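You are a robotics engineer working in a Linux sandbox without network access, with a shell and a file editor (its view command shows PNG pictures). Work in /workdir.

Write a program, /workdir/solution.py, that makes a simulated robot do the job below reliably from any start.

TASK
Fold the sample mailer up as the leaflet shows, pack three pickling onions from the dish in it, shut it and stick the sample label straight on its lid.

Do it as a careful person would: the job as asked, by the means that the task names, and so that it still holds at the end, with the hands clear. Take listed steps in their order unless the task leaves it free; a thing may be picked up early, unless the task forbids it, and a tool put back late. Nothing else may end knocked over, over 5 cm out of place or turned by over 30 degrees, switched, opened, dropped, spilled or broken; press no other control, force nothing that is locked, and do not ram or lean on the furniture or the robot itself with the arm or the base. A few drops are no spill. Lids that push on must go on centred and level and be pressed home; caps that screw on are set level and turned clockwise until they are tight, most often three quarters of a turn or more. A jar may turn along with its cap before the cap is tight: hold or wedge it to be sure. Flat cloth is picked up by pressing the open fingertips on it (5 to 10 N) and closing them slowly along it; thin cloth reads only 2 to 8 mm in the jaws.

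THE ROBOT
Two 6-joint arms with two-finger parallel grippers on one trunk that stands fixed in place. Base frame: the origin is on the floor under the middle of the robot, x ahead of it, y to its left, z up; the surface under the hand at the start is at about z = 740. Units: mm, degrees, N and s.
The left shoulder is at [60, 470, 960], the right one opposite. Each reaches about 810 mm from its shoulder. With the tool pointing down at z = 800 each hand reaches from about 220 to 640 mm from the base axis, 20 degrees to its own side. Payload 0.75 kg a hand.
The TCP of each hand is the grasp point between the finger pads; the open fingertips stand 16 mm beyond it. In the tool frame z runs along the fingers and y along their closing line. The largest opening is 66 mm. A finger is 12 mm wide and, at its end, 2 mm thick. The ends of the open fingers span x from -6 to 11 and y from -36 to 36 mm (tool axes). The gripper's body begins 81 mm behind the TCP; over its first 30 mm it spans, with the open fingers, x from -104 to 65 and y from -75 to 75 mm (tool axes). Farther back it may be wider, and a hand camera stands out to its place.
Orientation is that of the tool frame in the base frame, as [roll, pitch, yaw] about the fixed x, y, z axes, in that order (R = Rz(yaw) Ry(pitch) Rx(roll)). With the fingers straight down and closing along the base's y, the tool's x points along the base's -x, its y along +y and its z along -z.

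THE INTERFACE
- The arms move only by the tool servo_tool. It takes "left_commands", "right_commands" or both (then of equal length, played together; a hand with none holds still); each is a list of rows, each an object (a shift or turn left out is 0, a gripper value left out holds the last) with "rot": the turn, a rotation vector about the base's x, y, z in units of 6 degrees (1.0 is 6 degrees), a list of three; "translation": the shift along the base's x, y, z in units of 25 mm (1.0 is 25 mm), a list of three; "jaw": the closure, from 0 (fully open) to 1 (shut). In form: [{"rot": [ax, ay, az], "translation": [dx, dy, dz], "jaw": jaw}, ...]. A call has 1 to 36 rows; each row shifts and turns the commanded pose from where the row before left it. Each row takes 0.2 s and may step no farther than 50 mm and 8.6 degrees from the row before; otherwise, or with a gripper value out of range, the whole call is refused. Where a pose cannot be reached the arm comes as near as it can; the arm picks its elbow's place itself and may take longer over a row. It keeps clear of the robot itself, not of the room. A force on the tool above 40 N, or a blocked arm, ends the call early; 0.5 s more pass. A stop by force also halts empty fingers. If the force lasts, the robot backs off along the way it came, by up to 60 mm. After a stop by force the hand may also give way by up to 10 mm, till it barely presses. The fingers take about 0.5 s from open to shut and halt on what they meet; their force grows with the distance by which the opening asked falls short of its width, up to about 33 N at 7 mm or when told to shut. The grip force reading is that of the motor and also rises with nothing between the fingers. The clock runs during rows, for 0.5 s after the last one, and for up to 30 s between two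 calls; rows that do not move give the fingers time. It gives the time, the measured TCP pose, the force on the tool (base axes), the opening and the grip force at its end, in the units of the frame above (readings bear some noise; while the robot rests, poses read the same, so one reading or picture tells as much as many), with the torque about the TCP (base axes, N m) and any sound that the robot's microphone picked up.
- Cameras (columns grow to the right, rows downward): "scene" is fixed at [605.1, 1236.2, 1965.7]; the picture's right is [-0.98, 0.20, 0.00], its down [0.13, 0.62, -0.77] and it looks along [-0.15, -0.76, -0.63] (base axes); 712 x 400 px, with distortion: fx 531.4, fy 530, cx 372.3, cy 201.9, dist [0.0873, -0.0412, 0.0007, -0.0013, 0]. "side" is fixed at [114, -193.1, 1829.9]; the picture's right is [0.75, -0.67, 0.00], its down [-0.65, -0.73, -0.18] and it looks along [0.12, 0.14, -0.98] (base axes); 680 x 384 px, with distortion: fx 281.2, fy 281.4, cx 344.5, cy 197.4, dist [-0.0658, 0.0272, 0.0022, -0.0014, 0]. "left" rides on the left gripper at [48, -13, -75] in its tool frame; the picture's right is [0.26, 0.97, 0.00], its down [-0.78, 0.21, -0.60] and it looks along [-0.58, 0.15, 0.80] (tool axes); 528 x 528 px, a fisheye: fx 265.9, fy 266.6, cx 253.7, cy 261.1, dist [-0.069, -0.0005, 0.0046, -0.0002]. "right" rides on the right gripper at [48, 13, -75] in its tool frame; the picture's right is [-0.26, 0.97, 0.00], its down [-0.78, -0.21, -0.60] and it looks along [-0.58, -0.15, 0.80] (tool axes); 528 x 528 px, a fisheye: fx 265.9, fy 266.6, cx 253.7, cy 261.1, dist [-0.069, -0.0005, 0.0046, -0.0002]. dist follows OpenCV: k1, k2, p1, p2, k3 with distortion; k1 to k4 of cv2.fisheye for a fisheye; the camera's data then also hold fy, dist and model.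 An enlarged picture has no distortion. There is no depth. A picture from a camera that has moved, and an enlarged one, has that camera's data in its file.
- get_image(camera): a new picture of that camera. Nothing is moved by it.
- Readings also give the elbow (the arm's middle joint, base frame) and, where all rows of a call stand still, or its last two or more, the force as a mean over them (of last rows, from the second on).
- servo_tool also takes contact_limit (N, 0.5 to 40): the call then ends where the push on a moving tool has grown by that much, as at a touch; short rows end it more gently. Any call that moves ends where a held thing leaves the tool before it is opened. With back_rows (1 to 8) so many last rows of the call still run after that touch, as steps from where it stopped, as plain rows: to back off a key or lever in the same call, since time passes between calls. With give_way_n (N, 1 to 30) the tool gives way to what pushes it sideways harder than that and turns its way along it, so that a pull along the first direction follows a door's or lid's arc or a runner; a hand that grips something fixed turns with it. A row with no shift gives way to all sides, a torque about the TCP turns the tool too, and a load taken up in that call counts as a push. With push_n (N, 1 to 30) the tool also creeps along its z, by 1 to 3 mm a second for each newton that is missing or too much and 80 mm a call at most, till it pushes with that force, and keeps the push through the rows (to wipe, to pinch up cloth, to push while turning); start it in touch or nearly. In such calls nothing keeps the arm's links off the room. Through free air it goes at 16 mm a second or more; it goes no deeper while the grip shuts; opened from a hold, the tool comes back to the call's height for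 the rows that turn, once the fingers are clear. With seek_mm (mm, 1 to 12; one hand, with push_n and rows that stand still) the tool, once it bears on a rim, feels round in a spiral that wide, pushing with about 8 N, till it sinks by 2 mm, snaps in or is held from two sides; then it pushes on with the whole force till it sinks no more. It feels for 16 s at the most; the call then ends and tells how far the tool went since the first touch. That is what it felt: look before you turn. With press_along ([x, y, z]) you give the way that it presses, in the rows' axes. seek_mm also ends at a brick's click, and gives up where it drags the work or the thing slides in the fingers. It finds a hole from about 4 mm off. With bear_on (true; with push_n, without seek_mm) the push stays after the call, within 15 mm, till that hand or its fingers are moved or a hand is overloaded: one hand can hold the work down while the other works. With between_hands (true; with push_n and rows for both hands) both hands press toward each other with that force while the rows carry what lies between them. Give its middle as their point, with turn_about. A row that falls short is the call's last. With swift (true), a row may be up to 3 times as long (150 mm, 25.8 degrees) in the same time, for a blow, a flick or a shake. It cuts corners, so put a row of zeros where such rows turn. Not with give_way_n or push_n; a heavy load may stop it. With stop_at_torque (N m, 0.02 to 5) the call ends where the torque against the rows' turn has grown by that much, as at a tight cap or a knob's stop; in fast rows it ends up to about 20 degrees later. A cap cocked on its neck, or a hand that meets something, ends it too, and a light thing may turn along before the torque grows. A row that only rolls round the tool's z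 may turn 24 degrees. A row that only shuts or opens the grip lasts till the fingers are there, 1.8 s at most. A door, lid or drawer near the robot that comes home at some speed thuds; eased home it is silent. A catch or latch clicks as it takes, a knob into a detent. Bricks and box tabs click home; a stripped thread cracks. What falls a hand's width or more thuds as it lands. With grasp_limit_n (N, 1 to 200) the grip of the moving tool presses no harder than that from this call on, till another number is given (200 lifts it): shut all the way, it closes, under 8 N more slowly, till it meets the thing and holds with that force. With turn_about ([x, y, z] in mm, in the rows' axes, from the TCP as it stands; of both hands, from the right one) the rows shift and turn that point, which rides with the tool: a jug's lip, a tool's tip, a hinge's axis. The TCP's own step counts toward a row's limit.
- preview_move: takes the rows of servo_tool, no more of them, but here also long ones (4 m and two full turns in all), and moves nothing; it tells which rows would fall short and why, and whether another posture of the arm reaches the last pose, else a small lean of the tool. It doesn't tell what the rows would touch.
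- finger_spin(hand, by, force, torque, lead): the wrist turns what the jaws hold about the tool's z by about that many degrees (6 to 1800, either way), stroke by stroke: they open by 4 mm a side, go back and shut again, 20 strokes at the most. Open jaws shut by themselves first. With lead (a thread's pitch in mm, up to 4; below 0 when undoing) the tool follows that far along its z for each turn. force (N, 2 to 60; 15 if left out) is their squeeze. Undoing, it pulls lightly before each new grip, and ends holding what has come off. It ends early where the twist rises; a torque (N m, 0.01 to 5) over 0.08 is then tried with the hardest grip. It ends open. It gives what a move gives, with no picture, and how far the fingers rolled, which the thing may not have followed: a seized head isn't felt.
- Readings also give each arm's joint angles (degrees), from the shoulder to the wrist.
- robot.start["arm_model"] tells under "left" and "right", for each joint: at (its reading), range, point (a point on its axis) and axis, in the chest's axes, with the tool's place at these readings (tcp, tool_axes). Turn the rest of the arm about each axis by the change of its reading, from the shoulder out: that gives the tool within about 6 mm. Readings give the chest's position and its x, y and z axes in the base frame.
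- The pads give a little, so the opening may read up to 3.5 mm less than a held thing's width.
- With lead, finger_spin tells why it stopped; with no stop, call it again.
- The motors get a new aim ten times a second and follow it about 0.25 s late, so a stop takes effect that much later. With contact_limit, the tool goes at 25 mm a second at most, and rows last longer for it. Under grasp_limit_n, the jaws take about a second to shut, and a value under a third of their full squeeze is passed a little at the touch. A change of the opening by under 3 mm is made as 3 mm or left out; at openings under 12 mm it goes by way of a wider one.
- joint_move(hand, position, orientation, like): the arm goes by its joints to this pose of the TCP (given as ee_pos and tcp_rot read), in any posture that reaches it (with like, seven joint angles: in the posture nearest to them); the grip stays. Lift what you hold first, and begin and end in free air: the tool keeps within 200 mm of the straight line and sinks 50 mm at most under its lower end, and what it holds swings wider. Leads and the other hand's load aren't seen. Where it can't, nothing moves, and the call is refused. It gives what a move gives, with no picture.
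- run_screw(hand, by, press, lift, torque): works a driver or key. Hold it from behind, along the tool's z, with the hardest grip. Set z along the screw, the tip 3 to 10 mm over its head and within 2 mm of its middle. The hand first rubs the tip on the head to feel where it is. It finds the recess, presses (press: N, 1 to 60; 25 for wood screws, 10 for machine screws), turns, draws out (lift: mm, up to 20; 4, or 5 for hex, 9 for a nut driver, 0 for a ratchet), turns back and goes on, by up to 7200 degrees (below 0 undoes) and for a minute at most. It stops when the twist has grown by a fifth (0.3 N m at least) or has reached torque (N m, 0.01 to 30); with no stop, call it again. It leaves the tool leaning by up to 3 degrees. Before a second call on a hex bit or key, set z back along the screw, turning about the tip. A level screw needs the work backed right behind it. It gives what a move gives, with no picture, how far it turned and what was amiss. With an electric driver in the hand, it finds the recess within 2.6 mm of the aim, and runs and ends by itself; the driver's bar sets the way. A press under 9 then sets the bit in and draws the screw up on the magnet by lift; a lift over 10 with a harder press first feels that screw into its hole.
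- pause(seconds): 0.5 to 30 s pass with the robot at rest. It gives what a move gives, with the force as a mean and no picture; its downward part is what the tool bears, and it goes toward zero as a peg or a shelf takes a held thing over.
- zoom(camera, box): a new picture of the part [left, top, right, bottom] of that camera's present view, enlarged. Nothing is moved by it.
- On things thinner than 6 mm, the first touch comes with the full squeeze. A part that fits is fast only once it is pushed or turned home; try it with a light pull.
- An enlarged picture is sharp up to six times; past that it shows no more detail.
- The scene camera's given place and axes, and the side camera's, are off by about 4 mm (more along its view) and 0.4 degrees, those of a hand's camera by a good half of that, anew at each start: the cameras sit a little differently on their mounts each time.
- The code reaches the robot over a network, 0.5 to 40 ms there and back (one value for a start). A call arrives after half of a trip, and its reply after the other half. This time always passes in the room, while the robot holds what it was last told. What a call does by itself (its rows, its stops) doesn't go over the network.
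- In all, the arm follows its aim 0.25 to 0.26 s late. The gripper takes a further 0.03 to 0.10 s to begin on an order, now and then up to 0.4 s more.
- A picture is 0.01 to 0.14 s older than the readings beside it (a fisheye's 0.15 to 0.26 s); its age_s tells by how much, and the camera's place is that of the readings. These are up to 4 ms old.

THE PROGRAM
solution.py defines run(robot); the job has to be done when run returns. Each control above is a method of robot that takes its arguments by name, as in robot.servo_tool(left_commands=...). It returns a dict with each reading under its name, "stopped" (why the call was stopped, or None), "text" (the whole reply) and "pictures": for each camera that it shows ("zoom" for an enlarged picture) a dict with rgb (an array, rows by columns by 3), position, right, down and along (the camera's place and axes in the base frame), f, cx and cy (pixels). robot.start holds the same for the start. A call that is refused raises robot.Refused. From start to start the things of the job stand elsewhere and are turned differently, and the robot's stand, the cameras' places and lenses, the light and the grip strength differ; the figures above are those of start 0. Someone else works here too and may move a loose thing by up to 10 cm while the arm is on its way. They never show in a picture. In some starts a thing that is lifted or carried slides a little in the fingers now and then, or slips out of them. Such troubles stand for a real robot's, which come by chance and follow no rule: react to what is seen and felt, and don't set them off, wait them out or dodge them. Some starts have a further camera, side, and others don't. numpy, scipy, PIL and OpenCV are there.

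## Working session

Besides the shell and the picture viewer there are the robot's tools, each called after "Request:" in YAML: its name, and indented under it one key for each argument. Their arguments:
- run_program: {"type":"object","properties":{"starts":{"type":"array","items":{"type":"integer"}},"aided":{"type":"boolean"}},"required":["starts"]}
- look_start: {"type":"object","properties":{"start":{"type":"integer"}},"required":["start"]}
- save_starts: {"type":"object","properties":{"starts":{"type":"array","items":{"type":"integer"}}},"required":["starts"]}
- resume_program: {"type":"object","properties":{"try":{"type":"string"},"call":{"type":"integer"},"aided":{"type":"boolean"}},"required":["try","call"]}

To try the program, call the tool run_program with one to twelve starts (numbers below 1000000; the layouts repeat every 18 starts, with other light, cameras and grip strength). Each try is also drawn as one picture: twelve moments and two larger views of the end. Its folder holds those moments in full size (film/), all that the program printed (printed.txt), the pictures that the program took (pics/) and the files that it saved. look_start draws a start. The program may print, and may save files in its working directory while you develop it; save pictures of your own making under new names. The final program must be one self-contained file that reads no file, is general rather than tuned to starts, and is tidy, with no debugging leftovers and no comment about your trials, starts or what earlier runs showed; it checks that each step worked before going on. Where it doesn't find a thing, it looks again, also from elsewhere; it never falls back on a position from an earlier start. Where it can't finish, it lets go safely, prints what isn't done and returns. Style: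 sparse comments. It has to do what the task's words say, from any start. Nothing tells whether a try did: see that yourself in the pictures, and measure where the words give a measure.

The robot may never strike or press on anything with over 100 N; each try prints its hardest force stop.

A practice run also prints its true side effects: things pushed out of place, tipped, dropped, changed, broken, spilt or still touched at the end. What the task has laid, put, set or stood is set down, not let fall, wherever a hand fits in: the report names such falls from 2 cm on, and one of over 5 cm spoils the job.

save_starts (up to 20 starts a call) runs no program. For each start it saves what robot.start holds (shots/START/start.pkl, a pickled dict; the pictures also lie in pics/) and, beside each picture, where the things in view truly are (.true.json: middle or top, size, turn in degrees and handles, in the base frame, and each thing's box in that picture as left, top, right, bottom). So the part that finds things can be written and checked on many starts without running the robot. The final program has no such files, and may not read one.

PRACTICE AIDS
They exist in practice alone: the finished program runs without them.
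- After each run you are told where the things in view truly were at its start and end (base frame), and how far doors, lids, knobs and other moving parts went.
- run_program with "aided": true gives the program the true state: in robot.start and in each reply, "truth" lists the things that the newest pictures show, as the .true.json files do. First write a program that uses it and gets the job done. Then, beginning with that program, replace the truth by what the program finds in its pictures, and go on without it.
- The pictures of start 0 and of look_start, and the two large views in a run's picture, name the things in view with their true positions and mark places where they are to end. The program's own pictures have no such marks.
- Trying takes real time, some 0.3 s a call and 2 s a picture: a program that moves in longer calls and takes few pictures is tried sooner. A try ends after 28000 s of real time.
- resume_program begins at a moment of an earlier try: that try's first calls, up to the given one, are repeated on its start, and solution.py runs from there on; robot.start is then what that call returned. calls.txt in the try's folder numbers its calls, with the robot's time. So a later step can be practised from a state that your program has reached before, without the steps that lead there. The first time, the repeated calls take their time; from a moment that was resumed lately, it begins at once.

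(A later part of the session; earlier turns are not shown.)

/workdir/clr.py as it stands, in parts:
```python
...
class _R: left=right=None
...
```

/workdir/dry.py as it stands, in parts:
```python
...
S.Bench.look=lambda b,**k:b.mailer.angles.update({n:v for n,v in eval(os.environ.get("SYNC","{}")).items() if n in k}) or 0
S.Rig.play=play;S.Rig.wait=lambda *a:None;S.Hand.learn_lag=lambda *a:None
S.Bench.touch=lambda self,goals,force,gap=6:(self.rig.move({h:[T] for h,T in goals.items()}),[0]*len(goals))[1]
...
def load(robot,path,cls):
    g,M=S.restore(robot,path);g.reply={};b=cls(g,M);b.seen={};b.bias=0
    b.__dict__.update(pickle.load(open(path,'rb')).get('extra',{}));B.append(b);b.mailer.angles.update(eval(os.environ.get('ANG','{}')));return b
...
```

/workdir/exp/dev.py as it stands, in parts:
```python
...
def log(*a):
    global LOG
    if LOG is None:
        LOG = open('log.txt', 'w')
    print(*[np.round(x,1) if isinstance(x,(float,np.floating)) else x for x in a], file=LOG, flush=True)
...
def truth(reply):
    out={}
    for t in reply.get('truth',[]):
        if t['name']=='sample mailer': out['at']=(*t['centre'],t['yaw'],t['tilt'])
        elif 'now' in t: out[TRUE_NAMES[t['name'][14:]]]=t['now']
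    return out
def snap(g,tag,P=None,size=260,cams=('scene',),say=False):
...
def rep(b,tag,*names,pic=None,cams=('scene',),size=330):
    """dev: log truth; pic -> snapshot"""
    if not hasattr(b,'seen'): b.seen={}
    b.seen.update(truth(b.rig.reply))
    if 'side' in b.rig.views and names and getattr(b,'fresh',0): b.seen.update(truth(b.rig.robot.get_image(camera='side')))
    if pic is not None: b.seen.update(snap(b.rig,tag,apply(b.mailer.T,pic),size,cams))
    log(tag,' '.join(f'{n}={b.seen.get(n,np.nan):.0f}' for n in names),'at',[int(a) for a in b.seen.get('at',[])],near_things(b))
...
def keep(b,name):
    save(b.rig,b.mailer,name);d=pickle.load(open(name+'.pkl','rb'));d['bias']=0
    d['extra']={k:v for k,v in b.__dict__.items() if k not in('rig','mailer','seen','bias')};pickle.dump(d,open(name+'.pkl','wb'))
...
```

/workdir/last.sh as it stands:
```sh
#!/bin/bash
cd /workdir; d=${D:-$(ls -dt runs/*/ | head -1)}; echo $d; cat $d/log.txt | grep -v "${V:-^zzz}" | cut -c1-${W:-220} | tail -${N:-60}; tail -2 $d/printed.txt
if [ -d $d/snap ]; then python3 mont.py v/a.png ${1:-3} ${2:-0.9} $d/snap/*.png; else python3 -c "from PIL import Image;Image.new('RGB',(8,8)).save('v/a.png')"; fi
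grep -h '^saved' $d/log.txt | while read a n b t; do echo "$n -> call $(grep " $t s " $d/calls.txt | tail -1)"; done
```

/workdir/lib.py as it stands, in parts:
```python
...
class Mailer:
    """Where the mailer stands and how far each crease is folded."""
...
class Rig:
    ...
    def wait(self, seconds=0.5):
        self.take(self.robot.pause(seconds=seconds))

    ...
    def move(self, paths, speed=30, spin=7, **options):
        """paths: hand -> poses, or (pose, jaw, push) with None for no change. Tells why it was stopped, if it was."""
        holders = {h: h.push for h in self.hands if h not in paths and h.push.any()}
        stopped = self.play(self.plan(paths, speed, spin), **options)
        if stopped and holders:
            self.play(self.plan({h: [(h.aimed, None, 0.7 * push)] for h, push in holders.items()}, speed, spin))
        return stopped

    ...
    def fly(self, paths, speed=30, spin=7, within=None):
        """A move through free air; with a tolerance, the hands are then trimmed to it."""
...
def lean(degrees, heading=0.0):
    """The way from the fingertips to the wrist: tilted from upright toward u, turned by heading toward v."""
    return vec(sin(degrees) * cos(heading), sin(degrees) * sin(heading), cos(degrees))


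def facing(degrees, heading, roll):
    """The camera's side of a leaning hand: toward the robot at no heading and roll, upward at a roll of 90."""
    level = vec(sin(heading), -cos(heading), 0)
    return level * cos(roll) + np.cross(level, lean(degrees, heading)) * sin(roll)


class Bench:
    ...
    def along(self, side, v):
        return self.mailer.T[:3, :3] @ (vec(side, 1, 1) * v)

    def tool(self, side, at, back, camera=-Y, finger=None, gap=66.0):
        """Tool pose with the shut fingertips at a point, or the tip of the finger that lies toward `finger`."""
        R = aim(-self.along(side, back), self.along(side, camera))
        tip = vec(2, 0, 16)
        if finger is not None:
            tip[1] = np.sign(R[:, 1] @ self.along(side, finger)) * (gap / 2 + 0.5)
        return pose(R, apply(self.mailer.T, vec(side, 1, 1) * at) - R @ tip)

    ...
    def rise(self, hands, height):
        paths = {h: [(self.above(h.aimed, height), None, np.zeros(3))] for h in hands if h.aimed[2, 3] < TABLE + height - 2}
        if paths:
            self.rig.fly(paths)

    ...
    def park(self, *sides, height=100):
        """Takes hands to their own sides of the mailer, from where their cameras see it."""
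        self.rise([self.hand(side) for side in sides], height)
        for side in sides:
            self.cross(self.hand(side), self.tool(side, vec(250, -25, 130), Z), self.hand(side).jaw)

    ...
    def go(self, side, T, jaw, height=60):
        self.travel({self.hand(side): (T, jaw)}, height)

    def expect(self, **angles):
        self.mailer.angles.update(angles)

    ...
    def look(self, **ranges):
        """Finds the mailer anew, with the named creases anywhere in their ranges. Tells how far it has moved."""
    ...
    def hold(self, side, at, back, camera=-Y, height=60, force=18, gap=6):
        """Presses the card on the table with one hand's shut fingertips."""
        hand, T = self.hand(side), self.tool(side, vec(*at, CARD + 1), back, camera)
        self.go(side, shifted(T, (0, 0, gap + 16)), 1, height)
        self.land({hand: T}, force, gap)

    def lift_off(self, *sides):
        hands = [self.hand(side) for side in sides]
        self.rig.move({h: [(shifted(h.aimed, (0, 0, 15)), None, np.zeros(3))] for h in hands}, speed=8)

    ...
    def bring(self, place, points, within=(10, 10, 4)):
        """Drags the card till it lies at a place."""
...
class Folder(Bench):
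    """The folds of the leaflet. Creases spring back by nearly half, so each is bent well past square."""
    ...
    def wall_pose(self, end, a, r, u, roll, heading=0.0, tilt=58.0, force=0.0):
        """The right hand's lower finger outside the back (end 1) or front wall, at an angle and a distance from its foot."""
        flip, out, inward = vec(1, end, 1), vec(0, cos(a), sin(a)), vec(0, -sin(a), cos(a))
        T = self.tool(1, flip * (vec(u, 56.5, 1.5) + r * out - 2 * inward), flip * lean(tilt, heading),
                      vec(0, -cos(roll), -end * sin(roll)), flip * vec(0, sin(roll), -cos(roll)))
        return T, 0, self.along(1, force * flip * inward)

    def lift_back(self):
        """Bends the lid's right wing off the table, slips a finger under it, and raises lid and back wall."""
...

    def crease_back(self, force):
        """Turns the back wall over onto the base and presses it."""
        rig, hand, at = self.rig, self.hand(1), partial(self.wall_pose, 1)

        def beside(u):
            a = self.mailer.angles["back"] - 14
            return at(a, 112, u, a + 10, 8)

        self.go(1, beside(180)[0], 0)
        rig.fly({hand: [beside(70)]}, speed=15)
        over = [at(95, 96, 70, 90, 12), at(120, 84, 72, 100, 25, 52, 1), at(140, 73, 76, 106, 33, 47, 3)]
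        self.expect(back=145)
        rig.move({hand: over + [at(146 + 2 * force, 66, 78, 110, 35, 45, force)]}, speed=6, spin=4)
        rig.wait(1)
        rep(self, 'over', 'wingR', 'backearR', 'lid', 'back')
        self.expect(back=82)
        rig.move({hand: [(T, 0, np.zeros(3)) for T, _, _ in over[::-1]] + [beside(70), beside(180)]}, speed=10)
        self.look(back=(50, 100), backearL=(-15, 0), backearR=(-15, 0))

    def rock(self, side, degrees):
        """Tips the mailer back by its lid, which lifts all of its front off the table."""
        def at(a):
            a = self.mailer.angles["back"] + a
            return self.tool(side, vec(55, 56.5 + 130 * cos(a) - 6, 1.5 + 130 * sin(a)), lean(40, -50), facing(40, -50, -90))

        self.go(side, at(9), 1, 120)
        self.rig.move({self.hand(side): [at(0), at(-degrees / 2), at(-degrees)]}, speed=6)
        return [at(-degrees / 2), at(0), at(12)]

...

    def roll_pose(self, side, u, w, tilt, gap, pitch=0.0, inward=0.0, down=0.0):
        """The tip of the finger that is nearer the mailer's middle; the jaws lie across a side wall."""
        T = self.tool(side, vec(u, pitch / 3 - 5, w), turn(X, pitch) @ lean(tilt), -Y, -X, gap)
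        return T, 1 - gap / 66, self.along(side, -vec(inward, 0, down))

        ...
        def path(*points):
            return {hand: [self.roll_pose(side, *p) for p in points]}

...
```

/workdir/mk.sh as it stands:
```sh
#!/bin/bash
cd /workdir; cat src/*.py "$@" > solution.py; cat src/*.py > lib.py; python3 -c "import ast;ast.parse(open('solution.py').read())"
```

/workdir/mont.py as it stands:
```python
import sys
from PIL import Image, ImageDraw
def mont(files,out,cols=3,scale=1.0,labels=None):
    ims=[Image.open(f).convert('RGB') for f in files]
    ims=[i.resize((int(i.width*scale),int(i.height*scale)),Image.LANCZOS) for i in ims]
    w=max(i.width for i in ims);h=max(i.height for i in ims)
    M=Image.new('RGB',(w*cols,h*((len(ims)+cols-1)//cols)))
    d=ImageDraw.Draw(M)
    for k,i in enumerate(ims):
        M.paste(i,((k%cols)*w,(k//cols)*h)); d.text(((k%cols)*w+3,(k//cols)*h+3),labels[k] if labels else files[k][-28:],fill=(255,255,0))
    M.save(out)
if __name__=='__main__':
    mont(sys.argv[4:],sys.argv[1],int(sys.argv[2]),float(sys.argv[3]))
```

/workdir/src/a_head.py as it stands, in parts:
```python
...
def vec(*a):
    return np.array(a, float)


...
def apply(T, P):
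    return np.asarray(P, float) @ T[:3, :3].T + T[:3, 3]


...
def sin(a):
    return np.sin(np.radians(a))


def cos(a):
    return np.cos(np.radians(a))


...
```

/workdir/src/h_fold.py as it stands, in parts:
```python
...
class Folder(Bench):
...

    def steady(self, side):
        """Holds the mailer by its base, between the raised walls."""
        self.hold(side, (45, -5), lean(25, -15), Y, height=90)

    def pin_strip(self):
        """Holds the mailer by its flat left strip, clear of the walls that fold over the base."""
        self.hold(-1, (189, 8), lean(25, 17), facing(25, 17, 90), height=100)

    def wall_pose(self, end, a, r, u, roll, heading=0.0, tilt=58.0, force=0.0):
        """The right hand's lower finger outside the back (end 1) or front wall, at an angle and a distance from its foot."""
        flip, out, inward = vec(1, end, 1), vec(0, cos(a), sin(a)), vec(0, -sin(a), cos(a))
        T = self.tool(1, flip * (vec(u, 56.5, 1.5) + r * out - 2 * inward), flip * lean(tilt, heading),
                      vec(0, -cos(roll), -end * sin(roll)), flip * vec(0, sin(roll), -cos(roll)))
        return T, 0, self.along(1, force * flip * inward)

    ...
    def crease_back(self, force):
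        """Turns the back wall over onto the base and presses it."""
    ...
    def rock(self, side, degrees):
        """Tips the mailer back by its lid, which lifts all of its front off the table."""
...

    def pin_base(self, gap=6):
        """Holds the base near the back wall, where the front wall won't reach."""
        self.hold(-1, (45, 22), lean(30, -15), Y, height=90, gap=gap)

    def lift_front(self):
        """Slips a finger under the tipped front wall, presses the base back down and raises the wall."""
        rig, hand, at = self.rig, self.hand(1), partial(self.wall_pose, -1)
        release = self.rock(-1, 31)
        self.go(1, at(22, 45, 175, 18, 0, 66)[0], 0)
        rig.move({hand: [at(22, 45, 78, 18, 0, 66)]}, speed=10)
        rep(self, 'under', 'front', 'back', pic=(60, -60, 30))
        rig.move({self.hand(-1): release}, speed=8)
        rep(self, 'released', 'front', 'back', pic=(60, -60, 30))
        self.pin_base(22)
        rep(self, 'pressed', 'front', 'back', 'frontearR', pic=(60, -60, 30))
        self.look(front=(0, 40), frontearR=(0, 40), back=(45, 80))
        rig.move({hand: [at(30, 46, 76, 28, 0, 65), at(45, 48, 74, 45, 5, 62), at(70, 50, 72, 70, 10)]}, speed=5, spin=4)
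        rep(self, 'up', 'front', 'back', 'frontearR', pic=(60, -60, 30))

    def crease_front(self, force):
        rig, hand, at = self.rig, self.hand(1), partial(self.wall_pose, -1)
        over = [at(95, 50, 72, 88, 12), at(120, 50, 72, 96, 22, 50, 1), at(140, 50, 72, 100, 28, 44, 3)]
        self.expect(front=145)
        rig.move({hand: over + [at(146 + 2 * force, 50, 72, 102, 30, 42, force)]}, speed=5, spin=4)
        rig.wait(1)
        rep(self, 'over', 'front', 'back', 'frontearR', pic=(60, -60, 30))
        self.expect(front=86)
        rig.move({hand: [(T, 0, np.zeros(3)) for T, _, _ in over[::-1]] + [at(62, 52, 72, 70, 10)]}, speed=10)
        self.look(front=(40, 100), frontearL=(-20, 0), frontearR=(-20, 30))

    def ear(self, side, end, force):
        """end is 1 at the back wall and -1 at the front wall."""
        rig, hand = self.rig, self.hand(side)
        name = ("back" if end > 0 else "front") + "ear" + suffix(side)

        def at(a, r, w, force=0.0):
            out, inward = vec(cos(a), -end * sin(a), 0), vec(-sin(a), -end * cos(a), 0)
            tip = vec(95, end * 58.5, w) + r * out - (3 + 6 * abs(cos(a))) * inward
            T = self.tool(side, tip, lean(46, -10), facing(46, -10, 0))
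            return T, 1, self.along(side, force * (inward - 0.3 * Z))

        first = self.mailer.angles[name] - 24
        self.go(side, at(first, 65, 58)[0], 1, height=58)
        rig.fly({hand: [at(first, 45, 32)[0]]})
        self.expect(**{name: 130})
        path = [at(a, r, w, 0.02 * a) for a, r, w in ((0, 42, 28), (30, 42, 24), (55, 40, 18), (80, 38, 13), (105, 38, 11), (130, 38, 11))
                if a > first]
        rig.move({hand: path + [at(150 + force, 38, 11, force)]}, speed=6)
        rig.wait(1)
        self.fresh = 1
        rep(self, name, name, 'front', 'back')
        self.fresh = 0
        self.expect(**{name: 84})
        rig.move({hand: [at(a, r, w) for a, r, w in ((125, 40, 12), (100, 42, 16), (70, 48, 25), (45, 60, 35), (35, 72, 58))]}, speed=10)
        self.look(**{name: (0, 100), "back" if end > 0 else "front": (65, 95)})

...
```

```bash
cd /workdir && python3 - <<'E'
s=open('src/h_fold.py').read()
a=s.index('    def pin_base(');b=s.index('    def ear(')
s=s[:a]+'''    def lift_front(self):
        """Slips a finger under the tipped front wall, presses the base back down and raises the wall."""
        rig, hand, at = self.rig, self.hand(1), partial(self.wall_pose, -1)
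        release = self.rock(-1, 31)
        self.go(1, at(18, 56, 156, 3, 0, 62)[0], 0)
        rig.move({hand: [at(20, 48, 110, 8, 0, 66), at(22, 45, 78, 14, 0, 66)]}, speed=10)
        rep(self, 'under', 'front', 'back', pic=(60, -60, 30))
        rig.move({self.hand(-1): release}, speed=8)
        rep(self, 'released', 'front', 'back', pic=(60, -60, 30))
        self.steady(-1, 26)
        rep(self, 'pressed', 'front', 'back', 'frontearR', pic=(60, -60, 30))
        self.look(front=(0, 40), frontearR=(0, 40), back=(45, 80))
        rig.move({hand: [at(30, 46, 76, 28, 0, 65), at(45, 48, 74, 45, 5, 62), at(70, 50, 72, 70, 10), at(100, 50, 72, 88, 12)]},
                 speed=5, spin=4)
        rep(self, 'up', 'front', 'back', 'frontearR', pic=(60, -60, 30))
        self.expect(front=50)
        rig.move({hand: [at(70, 50, 72, 70, 10), at(36, 50, 72, 50, 5)]}, speed=8)
        self.lift_off(-1)

    def crease_front(self, force):
        rig, hand, at = self.rig, self.hand(1), partial(self.wall_pose, -1)
        over = [at(70, 50, 72, 70, 10), at(95, 50, 72, 88, 12), at(120, 50, 72, 96, 22, 50, 1), at(140, 50, 72, 100, 28, 44, 3)]
        self.expect(front=145)
        rig.move({hand: over + [at(146 + 2 * force, 50, 72, 102, 30, 42, force)]}, speed=5, spin=4)
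        rig.wait(1)
        rep(self, 'over', 'front', 'back', 'frontearR', pic=(60, -60, 30))
        self.expect(front=86)
        rig.move({hand: [(T, 0, np.zeros(3)) for T, _, _ in over[:0:-1]] + [at(62, 52, 72, 85, 8)]}, speed=10)
        self.look(front=(40, 100), frontearL=(-20, 0), frontearR=(-20, 30))

'''+s[b:]
s=s.replace("def steady(self, side):","def steady(self, side, gap=6):").replace("lean(25, -15), Y, height=90)","lean(25, -15), Y, height=90, gap=gap)")
open('src/h_fold.py','w').write(s)
E
cat > exp/e27.py <<'E'

def run(robot):
    b=load(robot,'/workdir/runs/090_start7/s5.pkl',Folder);g=b.rig;L,R=g.hands
    b.lift_front();b.pin_strip();b.look(front=(20,70),frontearR=(0,30))
    for f in (8,11):
        b.crease_front(f)
        if b.mailer.angles['front']>85: break
    b.rise([R],120);keep(b,'s5b')
    for f in (7,10):
        if b.mailer.angles['back']<85: b.crease_back(f)
    b.lift_off(-1);b.park(-1,1);b.look();keep(b,'s6')
    b.steady(1);b.ear(-1,-1,4);b.ear(-1,1,4);keep(b,'s7')
E
./mk.sh exp/dev.py exp/e27.py; SYNC="dict(back=62,front=85)" LIM=6 python3 dry.py | grep -A5 '!\|FAIL'
```

```text
  ! lift_front>rock 1134 l:rail-wingL -2, l:fing-lid -7, l:fing-wingL -6
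  ! lift_front 1138 l:fing-wingL -6
  ! lift_front 1143 r:fing-frontearR -6, r:fing-front -1
  ! crease_front 1154 r:fing-front -3
  ! crease_front 1158 r:fing-frontearR -4
  ! crease_front 1158 r:fing-frontearR -6
  ! crease_back 1114 r:fing-wingR -5, r:fing-back -4
  ! crease_back 1118 r:rail-wingR -15, r:fing-lid 4
  ! crease_back 1114 r:fing-lid -4, r:fing-wingR -5, r:fing-back -4
  ! crease_back 1118 r:rail-wingR -15
  ! ear 1178 l:fing-frontearL -6
  ! ear 1174 l:fing-backearL -4
  ! ear 1178 l:lump-wingL 4
```

Request:
resume_program:
  try: "090_start7"
  call: 144
  aided: true

```text
start 7: the program ran to its end; ended at 387 s after 142 calls; force stops 1, the hardest at 40 N; side effects: ship box is still touched; picture: runs/096_start7/film.png
truly, at the start (base frame, mm): sample mailer middle [338.0, -23.0, 741.0], turned -60.0 degrees; pickling onion middle [272.0, 278.0, 764.0], turned -90.0 degrees; sample mailer inside top [341.0, -21.0, 743.0], turned -60.0 degrees; pickling onion middle [348.0, 272.0, 765.0], turned -90.0 degrees; pickling onion middle [424.0, 277.0, 763.0], turned -90.0 degrees; sample label middle [338.0, -425.0, 815.0], turned -69.0 degrees; sample mailer front wall middle [261.0, -67.0, 741.0], turned to 0.0 degrees (shut 90.0, open 0.0); sample mailer right outer wall middle [403.0, -136.0, 741.0], turned to -0.0 degrees (shut 90.0, open 0.0); sample mailer right front ear middle [322.0, -170.0, 741.0], turned to -0.0 degrees (shut 90.0, open 0.0); dish middle [348.0, 277.0, 749.0], turned -90.0 degrees; sample mailer right wall top middle [421.0, -167.0, 741.0], turned to 0.0 degrees (shut 90.0, open 0.0); sample mailer left back ear middle [353.0, 125.0, 741.0], turned to 0.0 degrees (shut 90.0, open 0.0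); sample mailer left lid wing middle [435.0, 162.0, 741.0], turned to 0.0 degrees (shut 90.0, open 0.0); sample mailer back wall middle [415.0, 22.0, 741.0], turned to -0.0 degrees (shut 90.0, open 0.0); sample mailer right back ear middle [473.0, -83.0, 741.0], turned to 0.0 degrees (shut 90.0, open 0.0); sample mailer right inner wall middle [439.0, -198.0, 741.0], turned to 0.0 degrees (shut 90.0, open 0.0)
truly, at the end (base frame, mm): sample mailer middle [430.0, -36.0, 741.0], turned -82.0 degrees; pickling onion middle [272.0, 278.0, 764.0], turned -90.0 degrees; sample mailer inside top [434.0, -36.0, 743.0], turned -82.0 degrees; pickling onion middle [348.0, 272.0, 765.0], turned -90.0 degrees; pickling onion middle [424.0, 277.0, 763.0], turned -90.0 degrees; sample label middle [338.0, -425.0, 815.0], turned -69.0 degrees; sample mailer left wall top middle [407.0, 129.0, 742.0], turned to 0.0 degrees (shut 90.0, open 0.0); sample mailer right outer wall middle [448.0, -166.0, 741.0], turned to 0.0 degrees (shut 90.0, open 0.0); sample mailer left inner wall middle [402.0, 164.0, 742.0], turned to 0.1 degrees (shut 90.0, open 0.0); sample mailer front wall middle [363.0, -46.0, 772.0], turned to 69.2 degrees (shut 90.0, open 0.0); sample mailer left back ear middle [459.0, 67.0, 779.0], turned to 82.2 degrees (shut 90.0, open 0.0); sample mailer left outer wall middle [412.0, 93.0, 742.0], turned to 0.0 degrees (shut 90.0, open 0.0); sample mailer right front ear middle [379.0, -165.0, 770.0], turned to -1.0 degrees (shut 90.0, open 0.0); sample mailer back wall middle [496.0, -27.0, 772.0], turned to 71.5 degrees (shut 90.0, open 0.0); sample mailer left lid wing middle [507.0, 87.0, 856.0], turned to 1.4 degrees (shut 90.0, open 0.0); sample mailer left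 front ear middle [373.0, 50.0, 780.0], turned to 92.9 degrees (shut 90.0, open 0.0)
truly, parts that move: sample mailer front wall turns from 90 (shut) to 0 (open) degrees: 0 at the start, 0 to 90.1 on the way, 69.2 at the end; sample mailer right outer wall turns from 90 (shut) to 0 (open) degrees: -0 at the start, -0 to 0.7 on the way, 0 at the end; sample mailer right front ear turns from 90 (shut) to 0 (open) degrees: -0 at the start, -12.3 to 15.2 on the way, -1 at the end; sample mailer right wall top turns from 90 (shut) to 0 (open) degrees: 0 at the start, 0 to 1 on the way, 0.3 at the end; sample mailer left back ear turns from 90 (shut) to 0 (open) degrees: 0 at the start, -36.2 to 152.6 on the way, 82.2 at the end; sample mailer left lid wing turns from 90 (shut) to 0 (open) degrees: 0 at the start, 0 to 1.4 on the way, 1.4 at the end; sample mailer back wall turns from 90 (shut) to 0 (open) degrees: -0 at the start, -0 to 87 on the way, 71.5 at the end; sample mailer right back ear turns from 90 (shut) to 0 (open) degrees: 0 at the start, -36.2 to 0 on the way, -16.6 at the end
```

```bash
cd /workdir && V=touch W=170 N=70 ./last.sh 3 0.75
```

```text
runs/096_start7/
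under front=0 back=52 at [400, -45, 755, -90, 14] r:table 10
released front=0 back=52 at [400, -45, 754, -90, 12] r:table 10
pressed front=12 back=55 frontearR=15 at [400, -45, 745, -91, 2] r:table 9
look1 lift_front [406 -46 -90] err [ 5.7 -0.5  0.7] sup 355 front=9/12~2 back=55/55~0 frontearR=20/15~7
up front=90 back=55 frontearR=6 at [399, -44, 741, -91, 0] l:rail-frontearL 10
look2 run [404 -44 -90] err [ 3.6 -1.2 -0.2] sup 580 front=43/44~1 frontearR=7/6~4
over front=44 back=55 frontearR=-12 at [416, -41, 741, -86, 0] 
look3 crease_front [419 -42 -86] err [ 2.8 -1.4  0.3] sup 484 front=76/77~1 frontearR=1/-1~3 frontearL=-2/-0~4
STOP stopped in row 25 (right hand): the force on the tool passed its limit
over front=77 back=55 frontearR=-10 at [430, -37, 741, -82, 0] 
look4 crease_front [434 -39 -82] err [ 3.6 -1.9  0.4] sup 450 front=80/82~1 frontearR=8/-1~8 frontearL=-3/-1~3
saved s5b t 279.9
over wingR=3 backearR=-27 lid=-0 back=55 at [430, -38, 741, -82, 0] 
look5 crease_back [434 -39 -82] err [ 3.7 -0.8  0.3] sup 416 back=82/nan~0 backearR=-9/-10~2 backearL=-11/-10~2
over wingR=6 backearR=-36 lid=-0 back=55 at [430, -38, 741, -82, 0] 
look6 crease_back [433 -39 -82] err [ 3.9 -1.4  0.1] sup 455 back=87/nan~0 backearR=-15/-17~1 backearL=-17/-17~2
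look7 run [432 -38 -82] err [ 3.9 -1.   0.3] sup 532 frontearR=5/-1
saved s6 t 336.6
frontearL frontearL=170 front=71 back=86 at [429, -36, 741, -82, 0] r:cam-wingR 11
look8 ear [432 -37 -82] err [ 3.2 -0.9  0.2] sup 418 front=68/69~1 frontearR=5/-1 frontearL=93/93~2
backearL backearL=153 front=69 back=80 at [430, -36, 741, -82, 0] l:lump-wingL 4
look9 ear [433 -38 -82] err [ 3.  -1.9 -0.3] sup 358 back=71/72~0 frontearR=4/-1 backearL=82/82~2
saved s7 t 387.3
s5b -> call 220 279.9 s servo_tool
s6 -> call 248 336.6 s servo_tool
s7 -> call 283 387.3 s zoom
```

View /workdir/v/a.png

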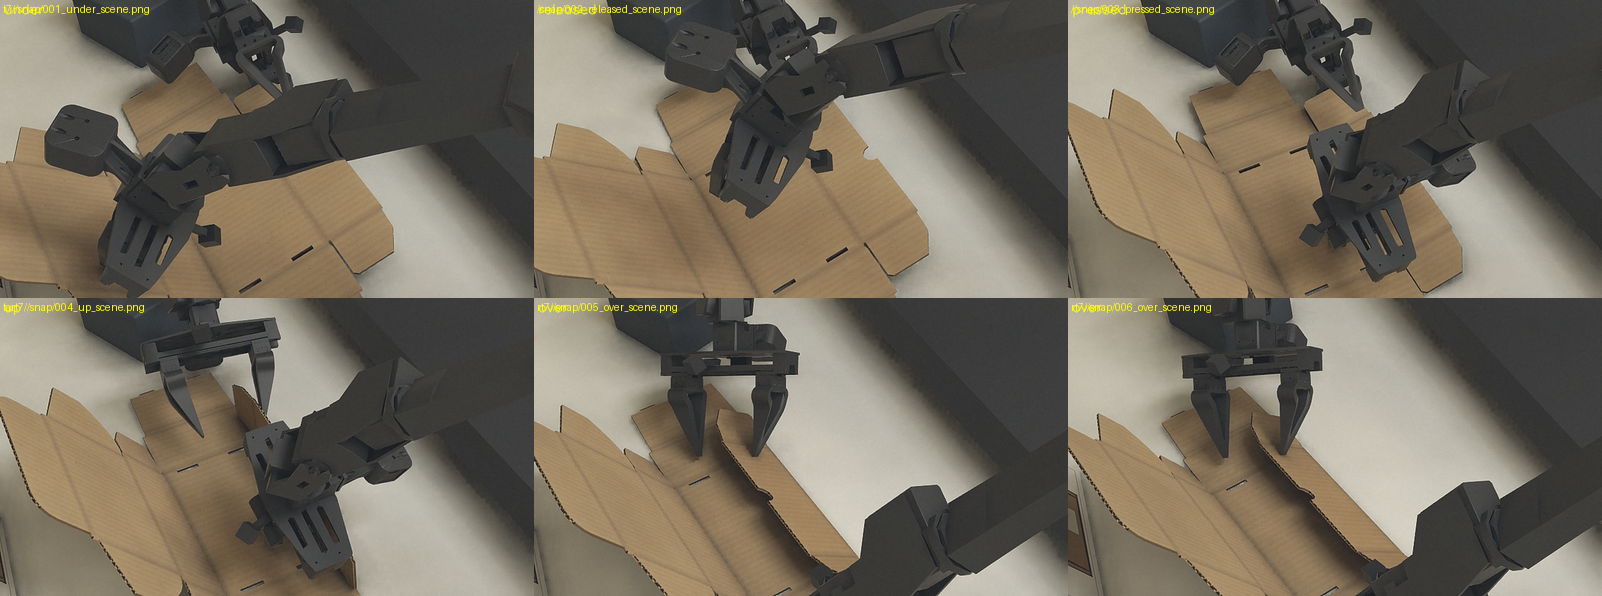

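```bash
cd /workdir && cat > exp/e28.py <<'E'

def run(robot):
    b=load(robot,'/workdir/runs/096_start7/s7.pkl',Folder);g=b.rig;L,R=g.hands;b.fresh=1
    b.lift_off(1);b.park(1,-1);b.pin_strip();b.look(front=(60,95),back=(60,95))
    for end,n in ((-1,'front'),(1,'back')):
        at=partial(b.wall_pose,end);r=50
        b.go(1,at(50,r,175,70,5)[0],0,40 if end>0 else 80);g.fly({R:[at(50,r,72,70,5)]},speed=15)
        for a in (80,88,96,104):
            g.move({R:[at(a,r,72,85,10,58,1)]},speed=4);snap(g,n,apply(b.mailer.T,(0,0,30)),300,('side',));x=truth(g.robot.get_image(camera='side'))
            g.move({R:[at(50,r,72,70,5)]},speed=6);g.wait(10);b.look(**{n:(60,100)});log(n,a,x.get(n),'->',b.mailer.angles[n])
        g.fly({R:[at(50,r,175,70,5)]},speed=15)
E
./mk.sh exp/dev.py exp/e28.py; LIM=3 python3 dry.py | grep -A5 '!\|FAIL'
```

```text
  ! lift_off 968 right q7 169
  ! park>rise 878 right q7 167
  ! go>travel>cross>swing 890 r:feeder -24
  ! go>travel 890 r:feeder -37
  !  793 r:fing-frontearR -6, r:fing-front -4
FAIL AttributeError("'NoneType' object has no attribute 'get_image'")
   1406 g.move({R:[at(a,r,72,85,10,58,1)]},speed=4);snap(g,n,apply(b.mailer.T,(0,0,30)),300,('side',));x=truth(g.robot
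   1406 g.move({R:[at(a,r,72,85,10,58,1)]},speed=4);snap(g,n,apply(b.mailer.T,(0,0,30)),300,('side',));x=truth(g.robot
```

```bash
cd /workdir && cat > exp/e28.py <<'E'

def run(robot):
    b=load(robot,'/workdir/runs/096_start7/s7.pkl',Folder);g=b.rig;L,R=g.hands;b.fresh=1
    b.lift_off(1);b.park(1,-1);b.pin_strip();b.look(front=(60,95),back=(60,95))
    at=lambda a:b.tool(1,vec(25,-56.5-52*cos(a)-4,52*sin(a)),lean(12,-70),-Y,None)
    b.go(1,at(45),1,90)
    for a in (80,88,96,104):
        g.move({R:[at(a)]},speed=4);rep(b,'push %d'%a,'front','frontearL')
        g.move({R:[at(45)]},speed=6);rep(b,'  off','front');g.wait(20);rep(b,'  later','front')
E
./mk.sh exp/dev.py exp/e28.py; LIM=3 python3 dry.py | grep -A5 '!\|FAIL'
```

```text
  ! lift_off 968 right q7 169
  ! park>rise 878 right q7 167
  !  793 r:fing-front -2
```

Request:
resume_program:
  try: "096_start7"
  call: 283
  aided: true

```text
start 7: the program ran to its end; ended at 520 s after 48 calls; force stops 1, the hardest at 40 N; side effects: ship box left inner is still touched; picture: runs/097_start7/film.png
truly, at the start (base frame, mm): sample mailer middle [338.0, -23.0, 741.0], turned -60.0 degrees; pickling onion middle [272.0, 278.0, 764.0], turned -90.0 degrees; sample mailer inside top [341.0, -21.0, 743.0], turned -60.0 degrees; pickling onion middle [348.0, 272.0, 765.0], turned -90.0 degrees; pickling onion middle [424.0, 277.0, 763.0], turned -90.0 degrees; sample label middle [338.0, -425.0, 815.0], turned -69.0 degrees; sample mailer front wall middle [261.0, -67.0, 741.0], turned to 0.0 degrees (shut 90.0, open 0.0); sample mailer right outer wall middle [403.0, -136.0, 741.0], turned to -0.0 degrees (shut 90.0, open 0.0); sample mailer right front ear middle [322.0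, -170.0, 741.0], turned to -0.0 degrees (shut 90.0, open 0.0); dish middle [348.0, 277.0, 749.0], turned -90.0 degrees; sample mailer right wall top middle [421.0, -167.0, 741.0], turned to 0.0 degrees (shut 90.0, open 0.0); sample mailer left back ear middle [353.0, 125.0, 741.0], turned to 0.0 degrees (shut 90.0, open 0.0); sample mailer left lid wing middle [435.0, 162.0, 741.0], turned to 0.0 degrees (shut 90.0, open 0.0); sample mailer back wall middle [415.0, 22.0, 741.0], turned to -0.0 degrees (shut 90.0, open 0.0); sample mailer right back ear middle [473.0, -83.0, 741.0], turned to 0.0 degrees (shut 90.0, open 0.0); sample mailer right inner wall middle [439.0, -198.0, 741.0], turned to 0.0 degrees (shut 90.0, open 0.0)
truly, at the end (base frame, mm): sample mailer middle [439.0, -38.0, 742.0], turned -80.0 degrees; pickling onion middle [272.0, 278.0, 764.0], turned -90.0 degrees; sample mailer inside top [443.0, -37.0, 743.0], turned -80.0 degrees; pickling onion middle [348.0, 272.0, 765.0], turned -90.0 degrees; pickling onion middle [424.0, 277.0, 763.0], turned -90.0 degrees; sample label middle [338.0, -425.0, 815.0], turned -69.0 degrees; sample mailer left inner wall middle [404.0, 161.0, 741.0], turned to 0.8 degrees (shut 90.0, open 0.0); sample mailer left wall top middle [410.0, 127.0, 741.0], turned to -0.7 degrees (shut 90.0, open 0.0); sample mailer front wall middle [379.0, -48.0, 773.0], turned to 81.9 degrees (shut 90.0, open 0.0); sample mailer left outer wall middle [416.0, 91.0, 742.0], turned to -0.0 degrees (shut 90.0, open 0.0); sample mailer right front ear middle [399.0, -166.0, 772.0], turned to -0.9 degrees (shut 90.0, open 0.0); sample mailer left back ear middle [464.0, 67.0, 779.0], turned to 82.0 degrees (shut 90.0, open 0.0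); sample mailer left front ear middle [387.0, 48.0, 776.0], turned to 92.8 degrees (shut 90.0, open 0.0); dish middle [348.0, 277.0, 749.0], turned -90.0 degrees; sample mailer left lid wing middle [512.0, 88.0, 856.0], turned to 1.2 degrees (shut 90.0, open 0.0); sample mailer right outer wall middle [461.0, -167.0, 742.0], turned to -0.0 degrees (shut 90.0, open 0.0)
truly, parts that move: sample mailer front wall turns from 90 (shut) to 0 (open) degrees: 0 at the start, 0 to 92.4 on the way, 81.9 at the end; sample mailer right outer wall turns from 90 (shut) to 0 (open) degrees: -0 at the start, -0 to 0.7 on the way, -0 at the end; sample mailer right front ear turns from 90 (shut) to 0 (open) degrees: -0 at the start, -12.3 to 15.2 on the way, -0.9 at the end; sample mailer right wall top turns from 90 (shut) to 0 (open) degrees: 0 at the start, 0 to 1 on the way, 0.3 at the end; sample mailer left back ear turns from 90 (shut) to 0 (open) degrees: 0 at the start, -36.2 to 152.6 on the way, 82 at the end; sample mailer left lid wing turns from 90 (shut) to 0 (open) degrees: 0 at the start, 0 to 1.4 on the way, 1.2 at the end; sample mailer back wall turns from 90 (shut) to 0 (open) degrees: -0 at the start, -0 to 87 on the way, 71.7 at the end; sample mailer right back ear turns from 90 (shut) to 0 (open) degrees: 0 at the start, -36.2 to 0 on the way, -16.6 at the end
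```

```bash
cd /workdir && V=touch W=170 N=70 ./last.sh 3 0.75
```

```text
runs/097_start7/
look1 run [434 -41 -83] err [ 3.  -1.  -0.5] sup 401 front=67/nan~1 back=71/nan~0
push 80 front=86 frontearL=93 at [431, -40, 742, -82, 0] 
  off front=82 at [431, -40, 742, -82, 0] 
  later front=82 at [431, -39, 742, -82, 0] 
push 88 front=92 frontearL=93 at [431, -39, 742, -82, 0] 
  off front=82 at [431, -39, 742, -82, 0] 
  later front=82 at [431, -39, 742, -82, 0] 
push 96 front=92 frontearL=93 at [432, -39, 743, -82, 1] 
  off front=82 at [433, -39, 742, -82, 0] 
  later front=82 at [433, -39, 742, -82, 0] 
push 104 front=92 frontearL=93 at [439, -38, 742, -80, 0] 
  off front=82 at [439, -38, 742, -80, 0] 
  later front=82 at [439, -38, 742, -80, 0] 
```

```bash
cd /workdir && python3 - <<'E'
s=open('src/h_fold.py').read()
s=s.replace('''at(120, 50, 72, 96, 22, 50, 1), at(140, 50, 72, 100, 28, 44, 3)]''','''at(120, 51, 70, 82, 20, 46, 1), at(140, 52, 66, 74, 26, 36, 3)]''')
s=s.replace("at(146 + 2 * force, 50, 72, 102, 30, 42, force)","at(146 + 2 * force, 53, 64, 72, 28, 32, force)")
s=s.replace('''    def roll_pose(''','''    def right_up(self):
        """Folding the ears leaves the walls leaning out; a nudge brings them back to where they were creased."""
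        rig, hand = self.rig, self.hand(1)

        def front(a, force=0.0):
            return self.tool(1, vec(62, -60.5 - 52 * cos(a), 52 * sin(a)), lean(20, -40)), 1, self.along(1, force * Y)

        clear = self.mailer.angles["front"] - 22
        self.go(1, front(clear)[0], 1, 90)
        rig.move({hand: [front(86, 2), front(clear)]}, speed=4)
        self.expect(front=85)
        self.straddle_back(70)
        rig.move({hand: [self.wall_pose(1, 97, 100, 70, 90, 12)]}, speed=6, spin=4)
        rep(self, 'nudged', 'front', 'back')
        self.expect(back=85)
        rig.move({hand: [self.behind_back(70), self.behind_back(180)]}, speed=10)
        self.look(front=(60, 95), back=(60, 95))

    def roll_pose(''')
a=s.index('    def crease_back(');b=s.index('    def rock(')
s=s[:a]+'''    def behind_back(self, u):
        a = self.mailer.angles["back"] - 14
        return self.wall_pose(1, a, 108, u, a + 10, 8)

    def straddle_back(self, u):
        """Brings the right hand's fingers to either side of the lid."""
        self.go(1, self.behind_back(180)[0], 0)
        self.rig.fly({self.hand(1): [self.behind_back(u)]}, speed=15)

    def crease_back(self, force):
        """Turns the back wall over onto the base and presses it."""
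        rig, hand, at = self.rig, self.hand(1), partial(self.wall_pose, 1)
        self.straddle_back(70)
        over = [at(95, 96, 70, 90, 12), at(120, 84, 72, 100, 25, 52, 1), at(140, 73, 76, 106, 33, 47, 3)]
        self.expect(back=145)
        rig.move({hand: over + [at(146 + 2 * force, 66, 78, 110, 35, 45, force)]}, speed=6, spin=4)
        rig.wait(1)
        rep(self, 'over', 'wingR', 'backearR', 'lid', 'back')
        self.expect(back=85)
        rig.move({hand: [(T, 0, np.zeros(3)) for T, _, _ in over[::-1]] + [self.behind_back(u) for u in (70, 180)]}, speed=10)
        self.look(back=(50, 100), backearL=(-25, 0), backearR=(-25, 0))

'''+s[b:]
s=s.replace("self.rock(-1, 31)","self.rock(-1, 38)")
open('src/h_fold.py','w').write(s)
E
cat > exp/e27.py <<'E'

def run(robot):
    b=load(robot,'/workdir/runs/090_start7/s0.pkl',Folder);g=b.rig;L,R=g.hands
    b.bring((295,-30,-90),(112,88));b.lift_back();b.pin_strip();b.look()
    for f in (10,12):
        if b.mailer.angles['back']<84: b.crease_back(f)
    b.lift_off(-1);b.bring((385,-30,-90),(150,-5));keep(b,'s4')
    b.lift_front();b.pin_strip();b.look(front=(20,70),frontearR=(0,30))
    for f in (8,11):
        b.crease_front(f)
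        if b.mailer.angles['front']>84: break
    b.rise([R],120);b.lift_off(-1);b.park(-1,1);b.look();keep(b,'s6')
    b.steady(1);b.ear(-1,-1,3);b.ear(-1,1,3);b.lift_off(1);b.park(-1)
    b.steady(-1);b.ear(1,-1,3);b.ear(1,1,3);b.right_up();b.lift_off(-1);b.park(1,-1);b.look();keep(b,'s7')
E
./mk.sh exp/dev.py exp/e27.py; sed -i 's/^S.Rig.play=play/S.Bench.bring=lambda b,p,*a:setattr(b.mailer,"place",np.array(p,float))\nS.Rig.play=play/' dry.py; LIM=5 python3 dry.py | grep -A5 '!\|FAIL'; python3 - <<'E'
import sys;sys.path.insert(0,'/workdir')
from lib import *
import clr
b=Folder(clr._R(),Mailer(0,0,0))
for a in ((120, 51, 70, 82, 20, 46),(140, 52, 66, 74, 26, 36),(162, 53, 64, 72, 28, 32)):
    T=b.wall_pose(-1,*a)[0];print(apply(T,[(2,33,16),(2,-33,16)]).round()-(0,0,740))
E
```

```text
  ! lift_back 1097 r:fing-wingR -6
  ! crease_back 1117 r:fing-back -4, r:fing-lid -4, r:fing-wingR -5
  ! crease_back 1121 r:rail-wingR -16, r:fing-wingR -7
  ! lift_front>rock 1137 l:rail-tuck -16, l:fing-lid -7, l:fing-tuck -7, l:fing-wingL -7
  ! lift_front 1141 l:fing-lid -6, l:fing-tuck -7
  ! lift_front 1150 r:fing-frontearR -6
  ! crease_front 1157 r:rail-wingR -6, r:fing-wingR -7
  ! crease_front 1161 r:fing-frontearR -5, r:fing-front 3
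  ! ear 1181 l:fing-frontearL -6
  ! ear 1181 l:lump-wingL -1, l:fing-backearL -3
  ! ear 1187 l:fing-backearL -6
  ! steady>hold>land 1070 l:fing-frontearL -4
  ! ear 1181 r:fing-frontearR -6
  ! ear 1181 r:lump-wingR -1, r:fing-backearR -3
  ! ear 1187 r:fing-backearR -6
  ! right_up 1199 r:fing-front -2
  ! right_up 1202 r:fing-wingR -7, r:fing-lid -0
[[ 84.  32.  56.]
 [ 70. -32.  47.]]
[[ 69.  46.  55.]
 [ 66. -17.  37.]]
[[60. 56. 40.]
 [64. -6. 20.]]
```

```bash
cd /workdir && python3 - <<'E'
s=open('src/h_fold.py').read()
s=s.replace("tilt=58.0, force=0.0):\n        \"\"\"The right hand's lower","tilt=58.0, force=0.0, gap=66.0):\n        \"\"\"The right hand's lower")
s=s.replace("flip * vec(0, sin(roll), -cos(roll)))\n        return T, 0,","flip * vec(0, sin(roll), -cos(roll)), gap)\n        return T, 1 - gap / 66,")
s=s.replace("at(120, 51, 70, 82, 20, 46, 1), at(140, 52, 66, 74, 26, 36, 3)]","at(120, 51, 70, 82, 20, 46, 1, 50), at(140, 52, 66, 74, 26, 36, 3, 40)]")
s=s.replace("at(146 + 2 * force, 53, 64, 72, 28, 32, force)","at(146 + 2 * force, 53, 64, 72, 28, 32, force, 40)")
s=s.replace("[(T, 0, np.zeros(3)) for T, _, _ in over[:0:-1]]","[(T, jaw, np.zeros(3)) for T, jaw, _ in over[:0:-1]]")
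s=s.replace("T = self.tool(side, tip, lean(46, -10), facing(46, -10, 0))","heading = np.interp(a, (30, 110), (-10, -17 - 7 * end))\n            T = self.tool(side, tip, lean(46, heading), facing(46, heading, 0))")
s=s.replace("self.hold(side, (45, -5), lean(25, -15), Y","self.hold(side, (36, -5), lean(23, -15), Y")
open('src/h_fold.py','w').write(s)
E
./mk.sh exp/dev.py exp/e27.py; LIM=5 python3 dry.py | grep -A5 '!\|FAIL' | grep -v "r:fing-[a-zA-Z]* -*[0-9]*$"
```

```text
  ! lift_front>rock 1137 l:rail-tuck -16, l:fing-lid -7, l:fing-tuck -7, l:fing-wingL -7
  ! lift_front 1141 l:fing-lid -6, l:fing-tuck -7
  ! crease_front 1157 r:fing-front -1, r:rail-wingR 2, right step 12 q6 13
  ! crease_front 1161 r:fing-frontearR -3, r:fing-front -6, right step 19 q6 13
  ! ear 1182 l:fing-frontearL -6
  ! ear 1182 l:fing-frontearL -1, l:fing-backearL -3
  ! ear 1188 l:fing-backearL -6
  ! steady>hold>go>travel 1070 hands -8
  ! steady>hold>land 1070 l:fing-frontearL -1
```

Request:
resume_program:
  try: "090_start7"
  call: 25
  aided: true

```text
start 7: the program crashed; ended at 430 s after 309 calls; force stops 3, the hardest at 40 N; side effects: ship box is still touched; ship box front is still touched; picture: runs/098_start7/film.png
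truly, at the start (base frame, mm): sample mailer middle [338.0, -23.0, 741.0], turned -60.0 degrees; pickling onion middle [272.0, 278.0, 764.0], turned -90.0 degrees; sample mailer inside top [341.0, -21.0, 743.0], turned -60.0 degrees; pickling onion middle [348.0, 272.0, 765.0], turned -90.0 degrees; pickling onion middle [424.0, 277.0, 763.0], turned -90.0 degrees; sample label middle [338.0, -425.0, 815.0], turned -69.0 degrees; sample mailer front wall middle [261.0, -67.0, 741.0], turned to 0.0 degrees (shut 90.0, open 0.0); sample mailer right outer wall middle [403.0, -136.0, 741.0], turned to -0.0 degrees (shut 90.0, open 0.0); sample mailer right front ear middle [322.0, -170.0, 741.0], turned to -0.0 degrees (shut 90.0, open 0.0); dish middle [348.0, 277.0, 749.0], turned -90.0 degrees; sample mailer right wall top middle [421.0, -167.0, 741.0], turned to 0.0 degrees (shut 90.0, open 0.0); sample mailer left back ear middle [353.0, 125.0, 741.0], turned to 0.0 degrees (shut 90.0, open 0.0); sample mailer left lid wing middle [435.0, 162.0, 741.0], turned to 0.0 degrees (shut 90.0, open 0.0); sample mailer back wall middle [415.0, 22.0, 741.0], turned to -0.0 degrees (shut 90.0, open 0.0); sample mailer right back ear middle [473.0, -83.0, 741.0], turned to 0.0 degrees (shut 90.0, open 0.0); sample mailer right inner wall middle [439.0, -198.0, 741.0], turned to 0.0 degrees (shut 90.0, open 0.0)
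truly, at the end (base frame, mm): sample mailer middle [438.0, 1.0, 741.0], turned -93.0 degrees; pickling onion middle [271.0, 280.0, 764.0], turned -90.0 degrees; sample mailer inside top [442.0, 1.0, 743.0], turned -93.0 degrees; pickling onion middle [347.0, 275.0, 765.0], turned -90.0 degrees; pickling onion middle [423.0, 279.0, 763.0], turned -90.0 degrees; sample label middle [338.0, -425.0, 815.0], turned -69.0 degrees; sample mailer right front ear middle [345.0, -115.0, 742.0], turned to 1.3 degrees (shut 90.0, open 0.0); sample mailer front wall middle [349.0, 5.0, 741.0], turned to 0.0 degrees (shut 90.0, open 0.0); sample mailer left outer wall middle [444.0, 132.0, 743.0], turned to 3.1 degrees (shut 90.0, open 0.0); sample mailer back wall middle [504.0, -2.0, 773.0], turned to 72.2 degrees (shut 90.0, open 0.0); sample mailer left back ear middle [503.0, 118.0, 773.0], turned to 13.8 degrees (shut 90.0, open 0.0); sample mailer left front ear middle [356.0, 125.0, 742.0], turned to 0.9 degrees (shut 90.0, open 0.0); sample mailer left wall top middle [445.0, 168.0, 745.0], turned to 3.1 degrees (shut 90.0, open 0.0); sample mailer right outer wall middle [432.0, -130.0, 742.0], turned to 0.0 degrees (shut 90.0, open 0.0); sample mailer right wall top middle [430.0, -166.0, 742.0], turned to 0.7 degrees (shut 90.0, open 0.0); sample mailer lid middle [530.0, -3.0, 856.0], turned to 0.4 degrees (shut 90.0, open 0.0)
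truly, parts that move: sample mailer front wall turns from 90 (shut) to 0 (open) degrees: 0 at the start, 0 to 0.3 on the way, 0 at the end; sample mailer right outer wall turns from 90 (shut) to 0 (open) degrees: -0 at the start, -0.1 to 1.2 on the way, 0 at the end; sample mailer right front ear turns from 90 (shut) to 0 (open) degrees: -0 at the start, -0 to 1.4 on the way, 1.3 at the end; sample mailer right wall top turns from 90 (shut) to 0 (open) degrees: 0 at the start, 0 to 0.9 on the way, 0.7 at the end; sample mailer left back ear turns from 90 (shut) to 0 (open) degrees: 0 at the start, -19.8 to 26 on the way, 13.8 at the end; sample mailer left lid wing turns from 90 (shut) to 0 (open) degrees: 0 at the start, -38.7 to 0.2 on the way, -17.4 at the end; sample mailer back wall turns from 90 (shut) to 0 (open) degrees: -0 at the start, -0 to 95.3 on the way, 72.2 at the end; sample mailer right back ear turns from 90 (shut) to 0 (open) degrees: 0 at the start, -19.8 to 148.3 on the way, 79.9 at the end
Traceback (most recent call last):
  File "solution.py", line 1433, in run
    b.steady(-1);b.ear(1,-1,3);b.ear(1,1,3);b.right_up();b.lift_off(-1);b.park(1,-1);b.look();keep(b,'s7')
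                                            ~~~~~~~~~~^^
  File "solution.py", line 1199, in right_up
    self.go(1, front(clear)[0], 1, 90)
    ~~~~~~~^^^^^^^^^^^^^^^^^^^^^^^^^^^
  File "solution.py", line 890, in go
    self.travel({self.hand(side): (T, jaw)}, height)
    ~~~~~~~~~~~^^^^^^^^^^^^^^^^^^^^^^^^^^^^^^^^^^^^^
  File "solution.py", line 887, in travel
    self.rig.fly({h: [T] for h, (T, _) in goals.items()}, within=within)
    ~~~~~~~~~~~~^^^^^^^^^^^^^^^^^^^^^^^^^^^^^^^^^^^^^^^^^^^^^^^^^^^^^^^^
  File "solution.py", line 811, in fly
    raise Failed(f"a hand met something on its way: {stopped}")
<run_path>.Failed: a hand met something on its way: stopped in row 5 (right hand): the force on the tool passed its limit at 40 N (the readings are from after the stop); the commanded pose is now the measured one
```

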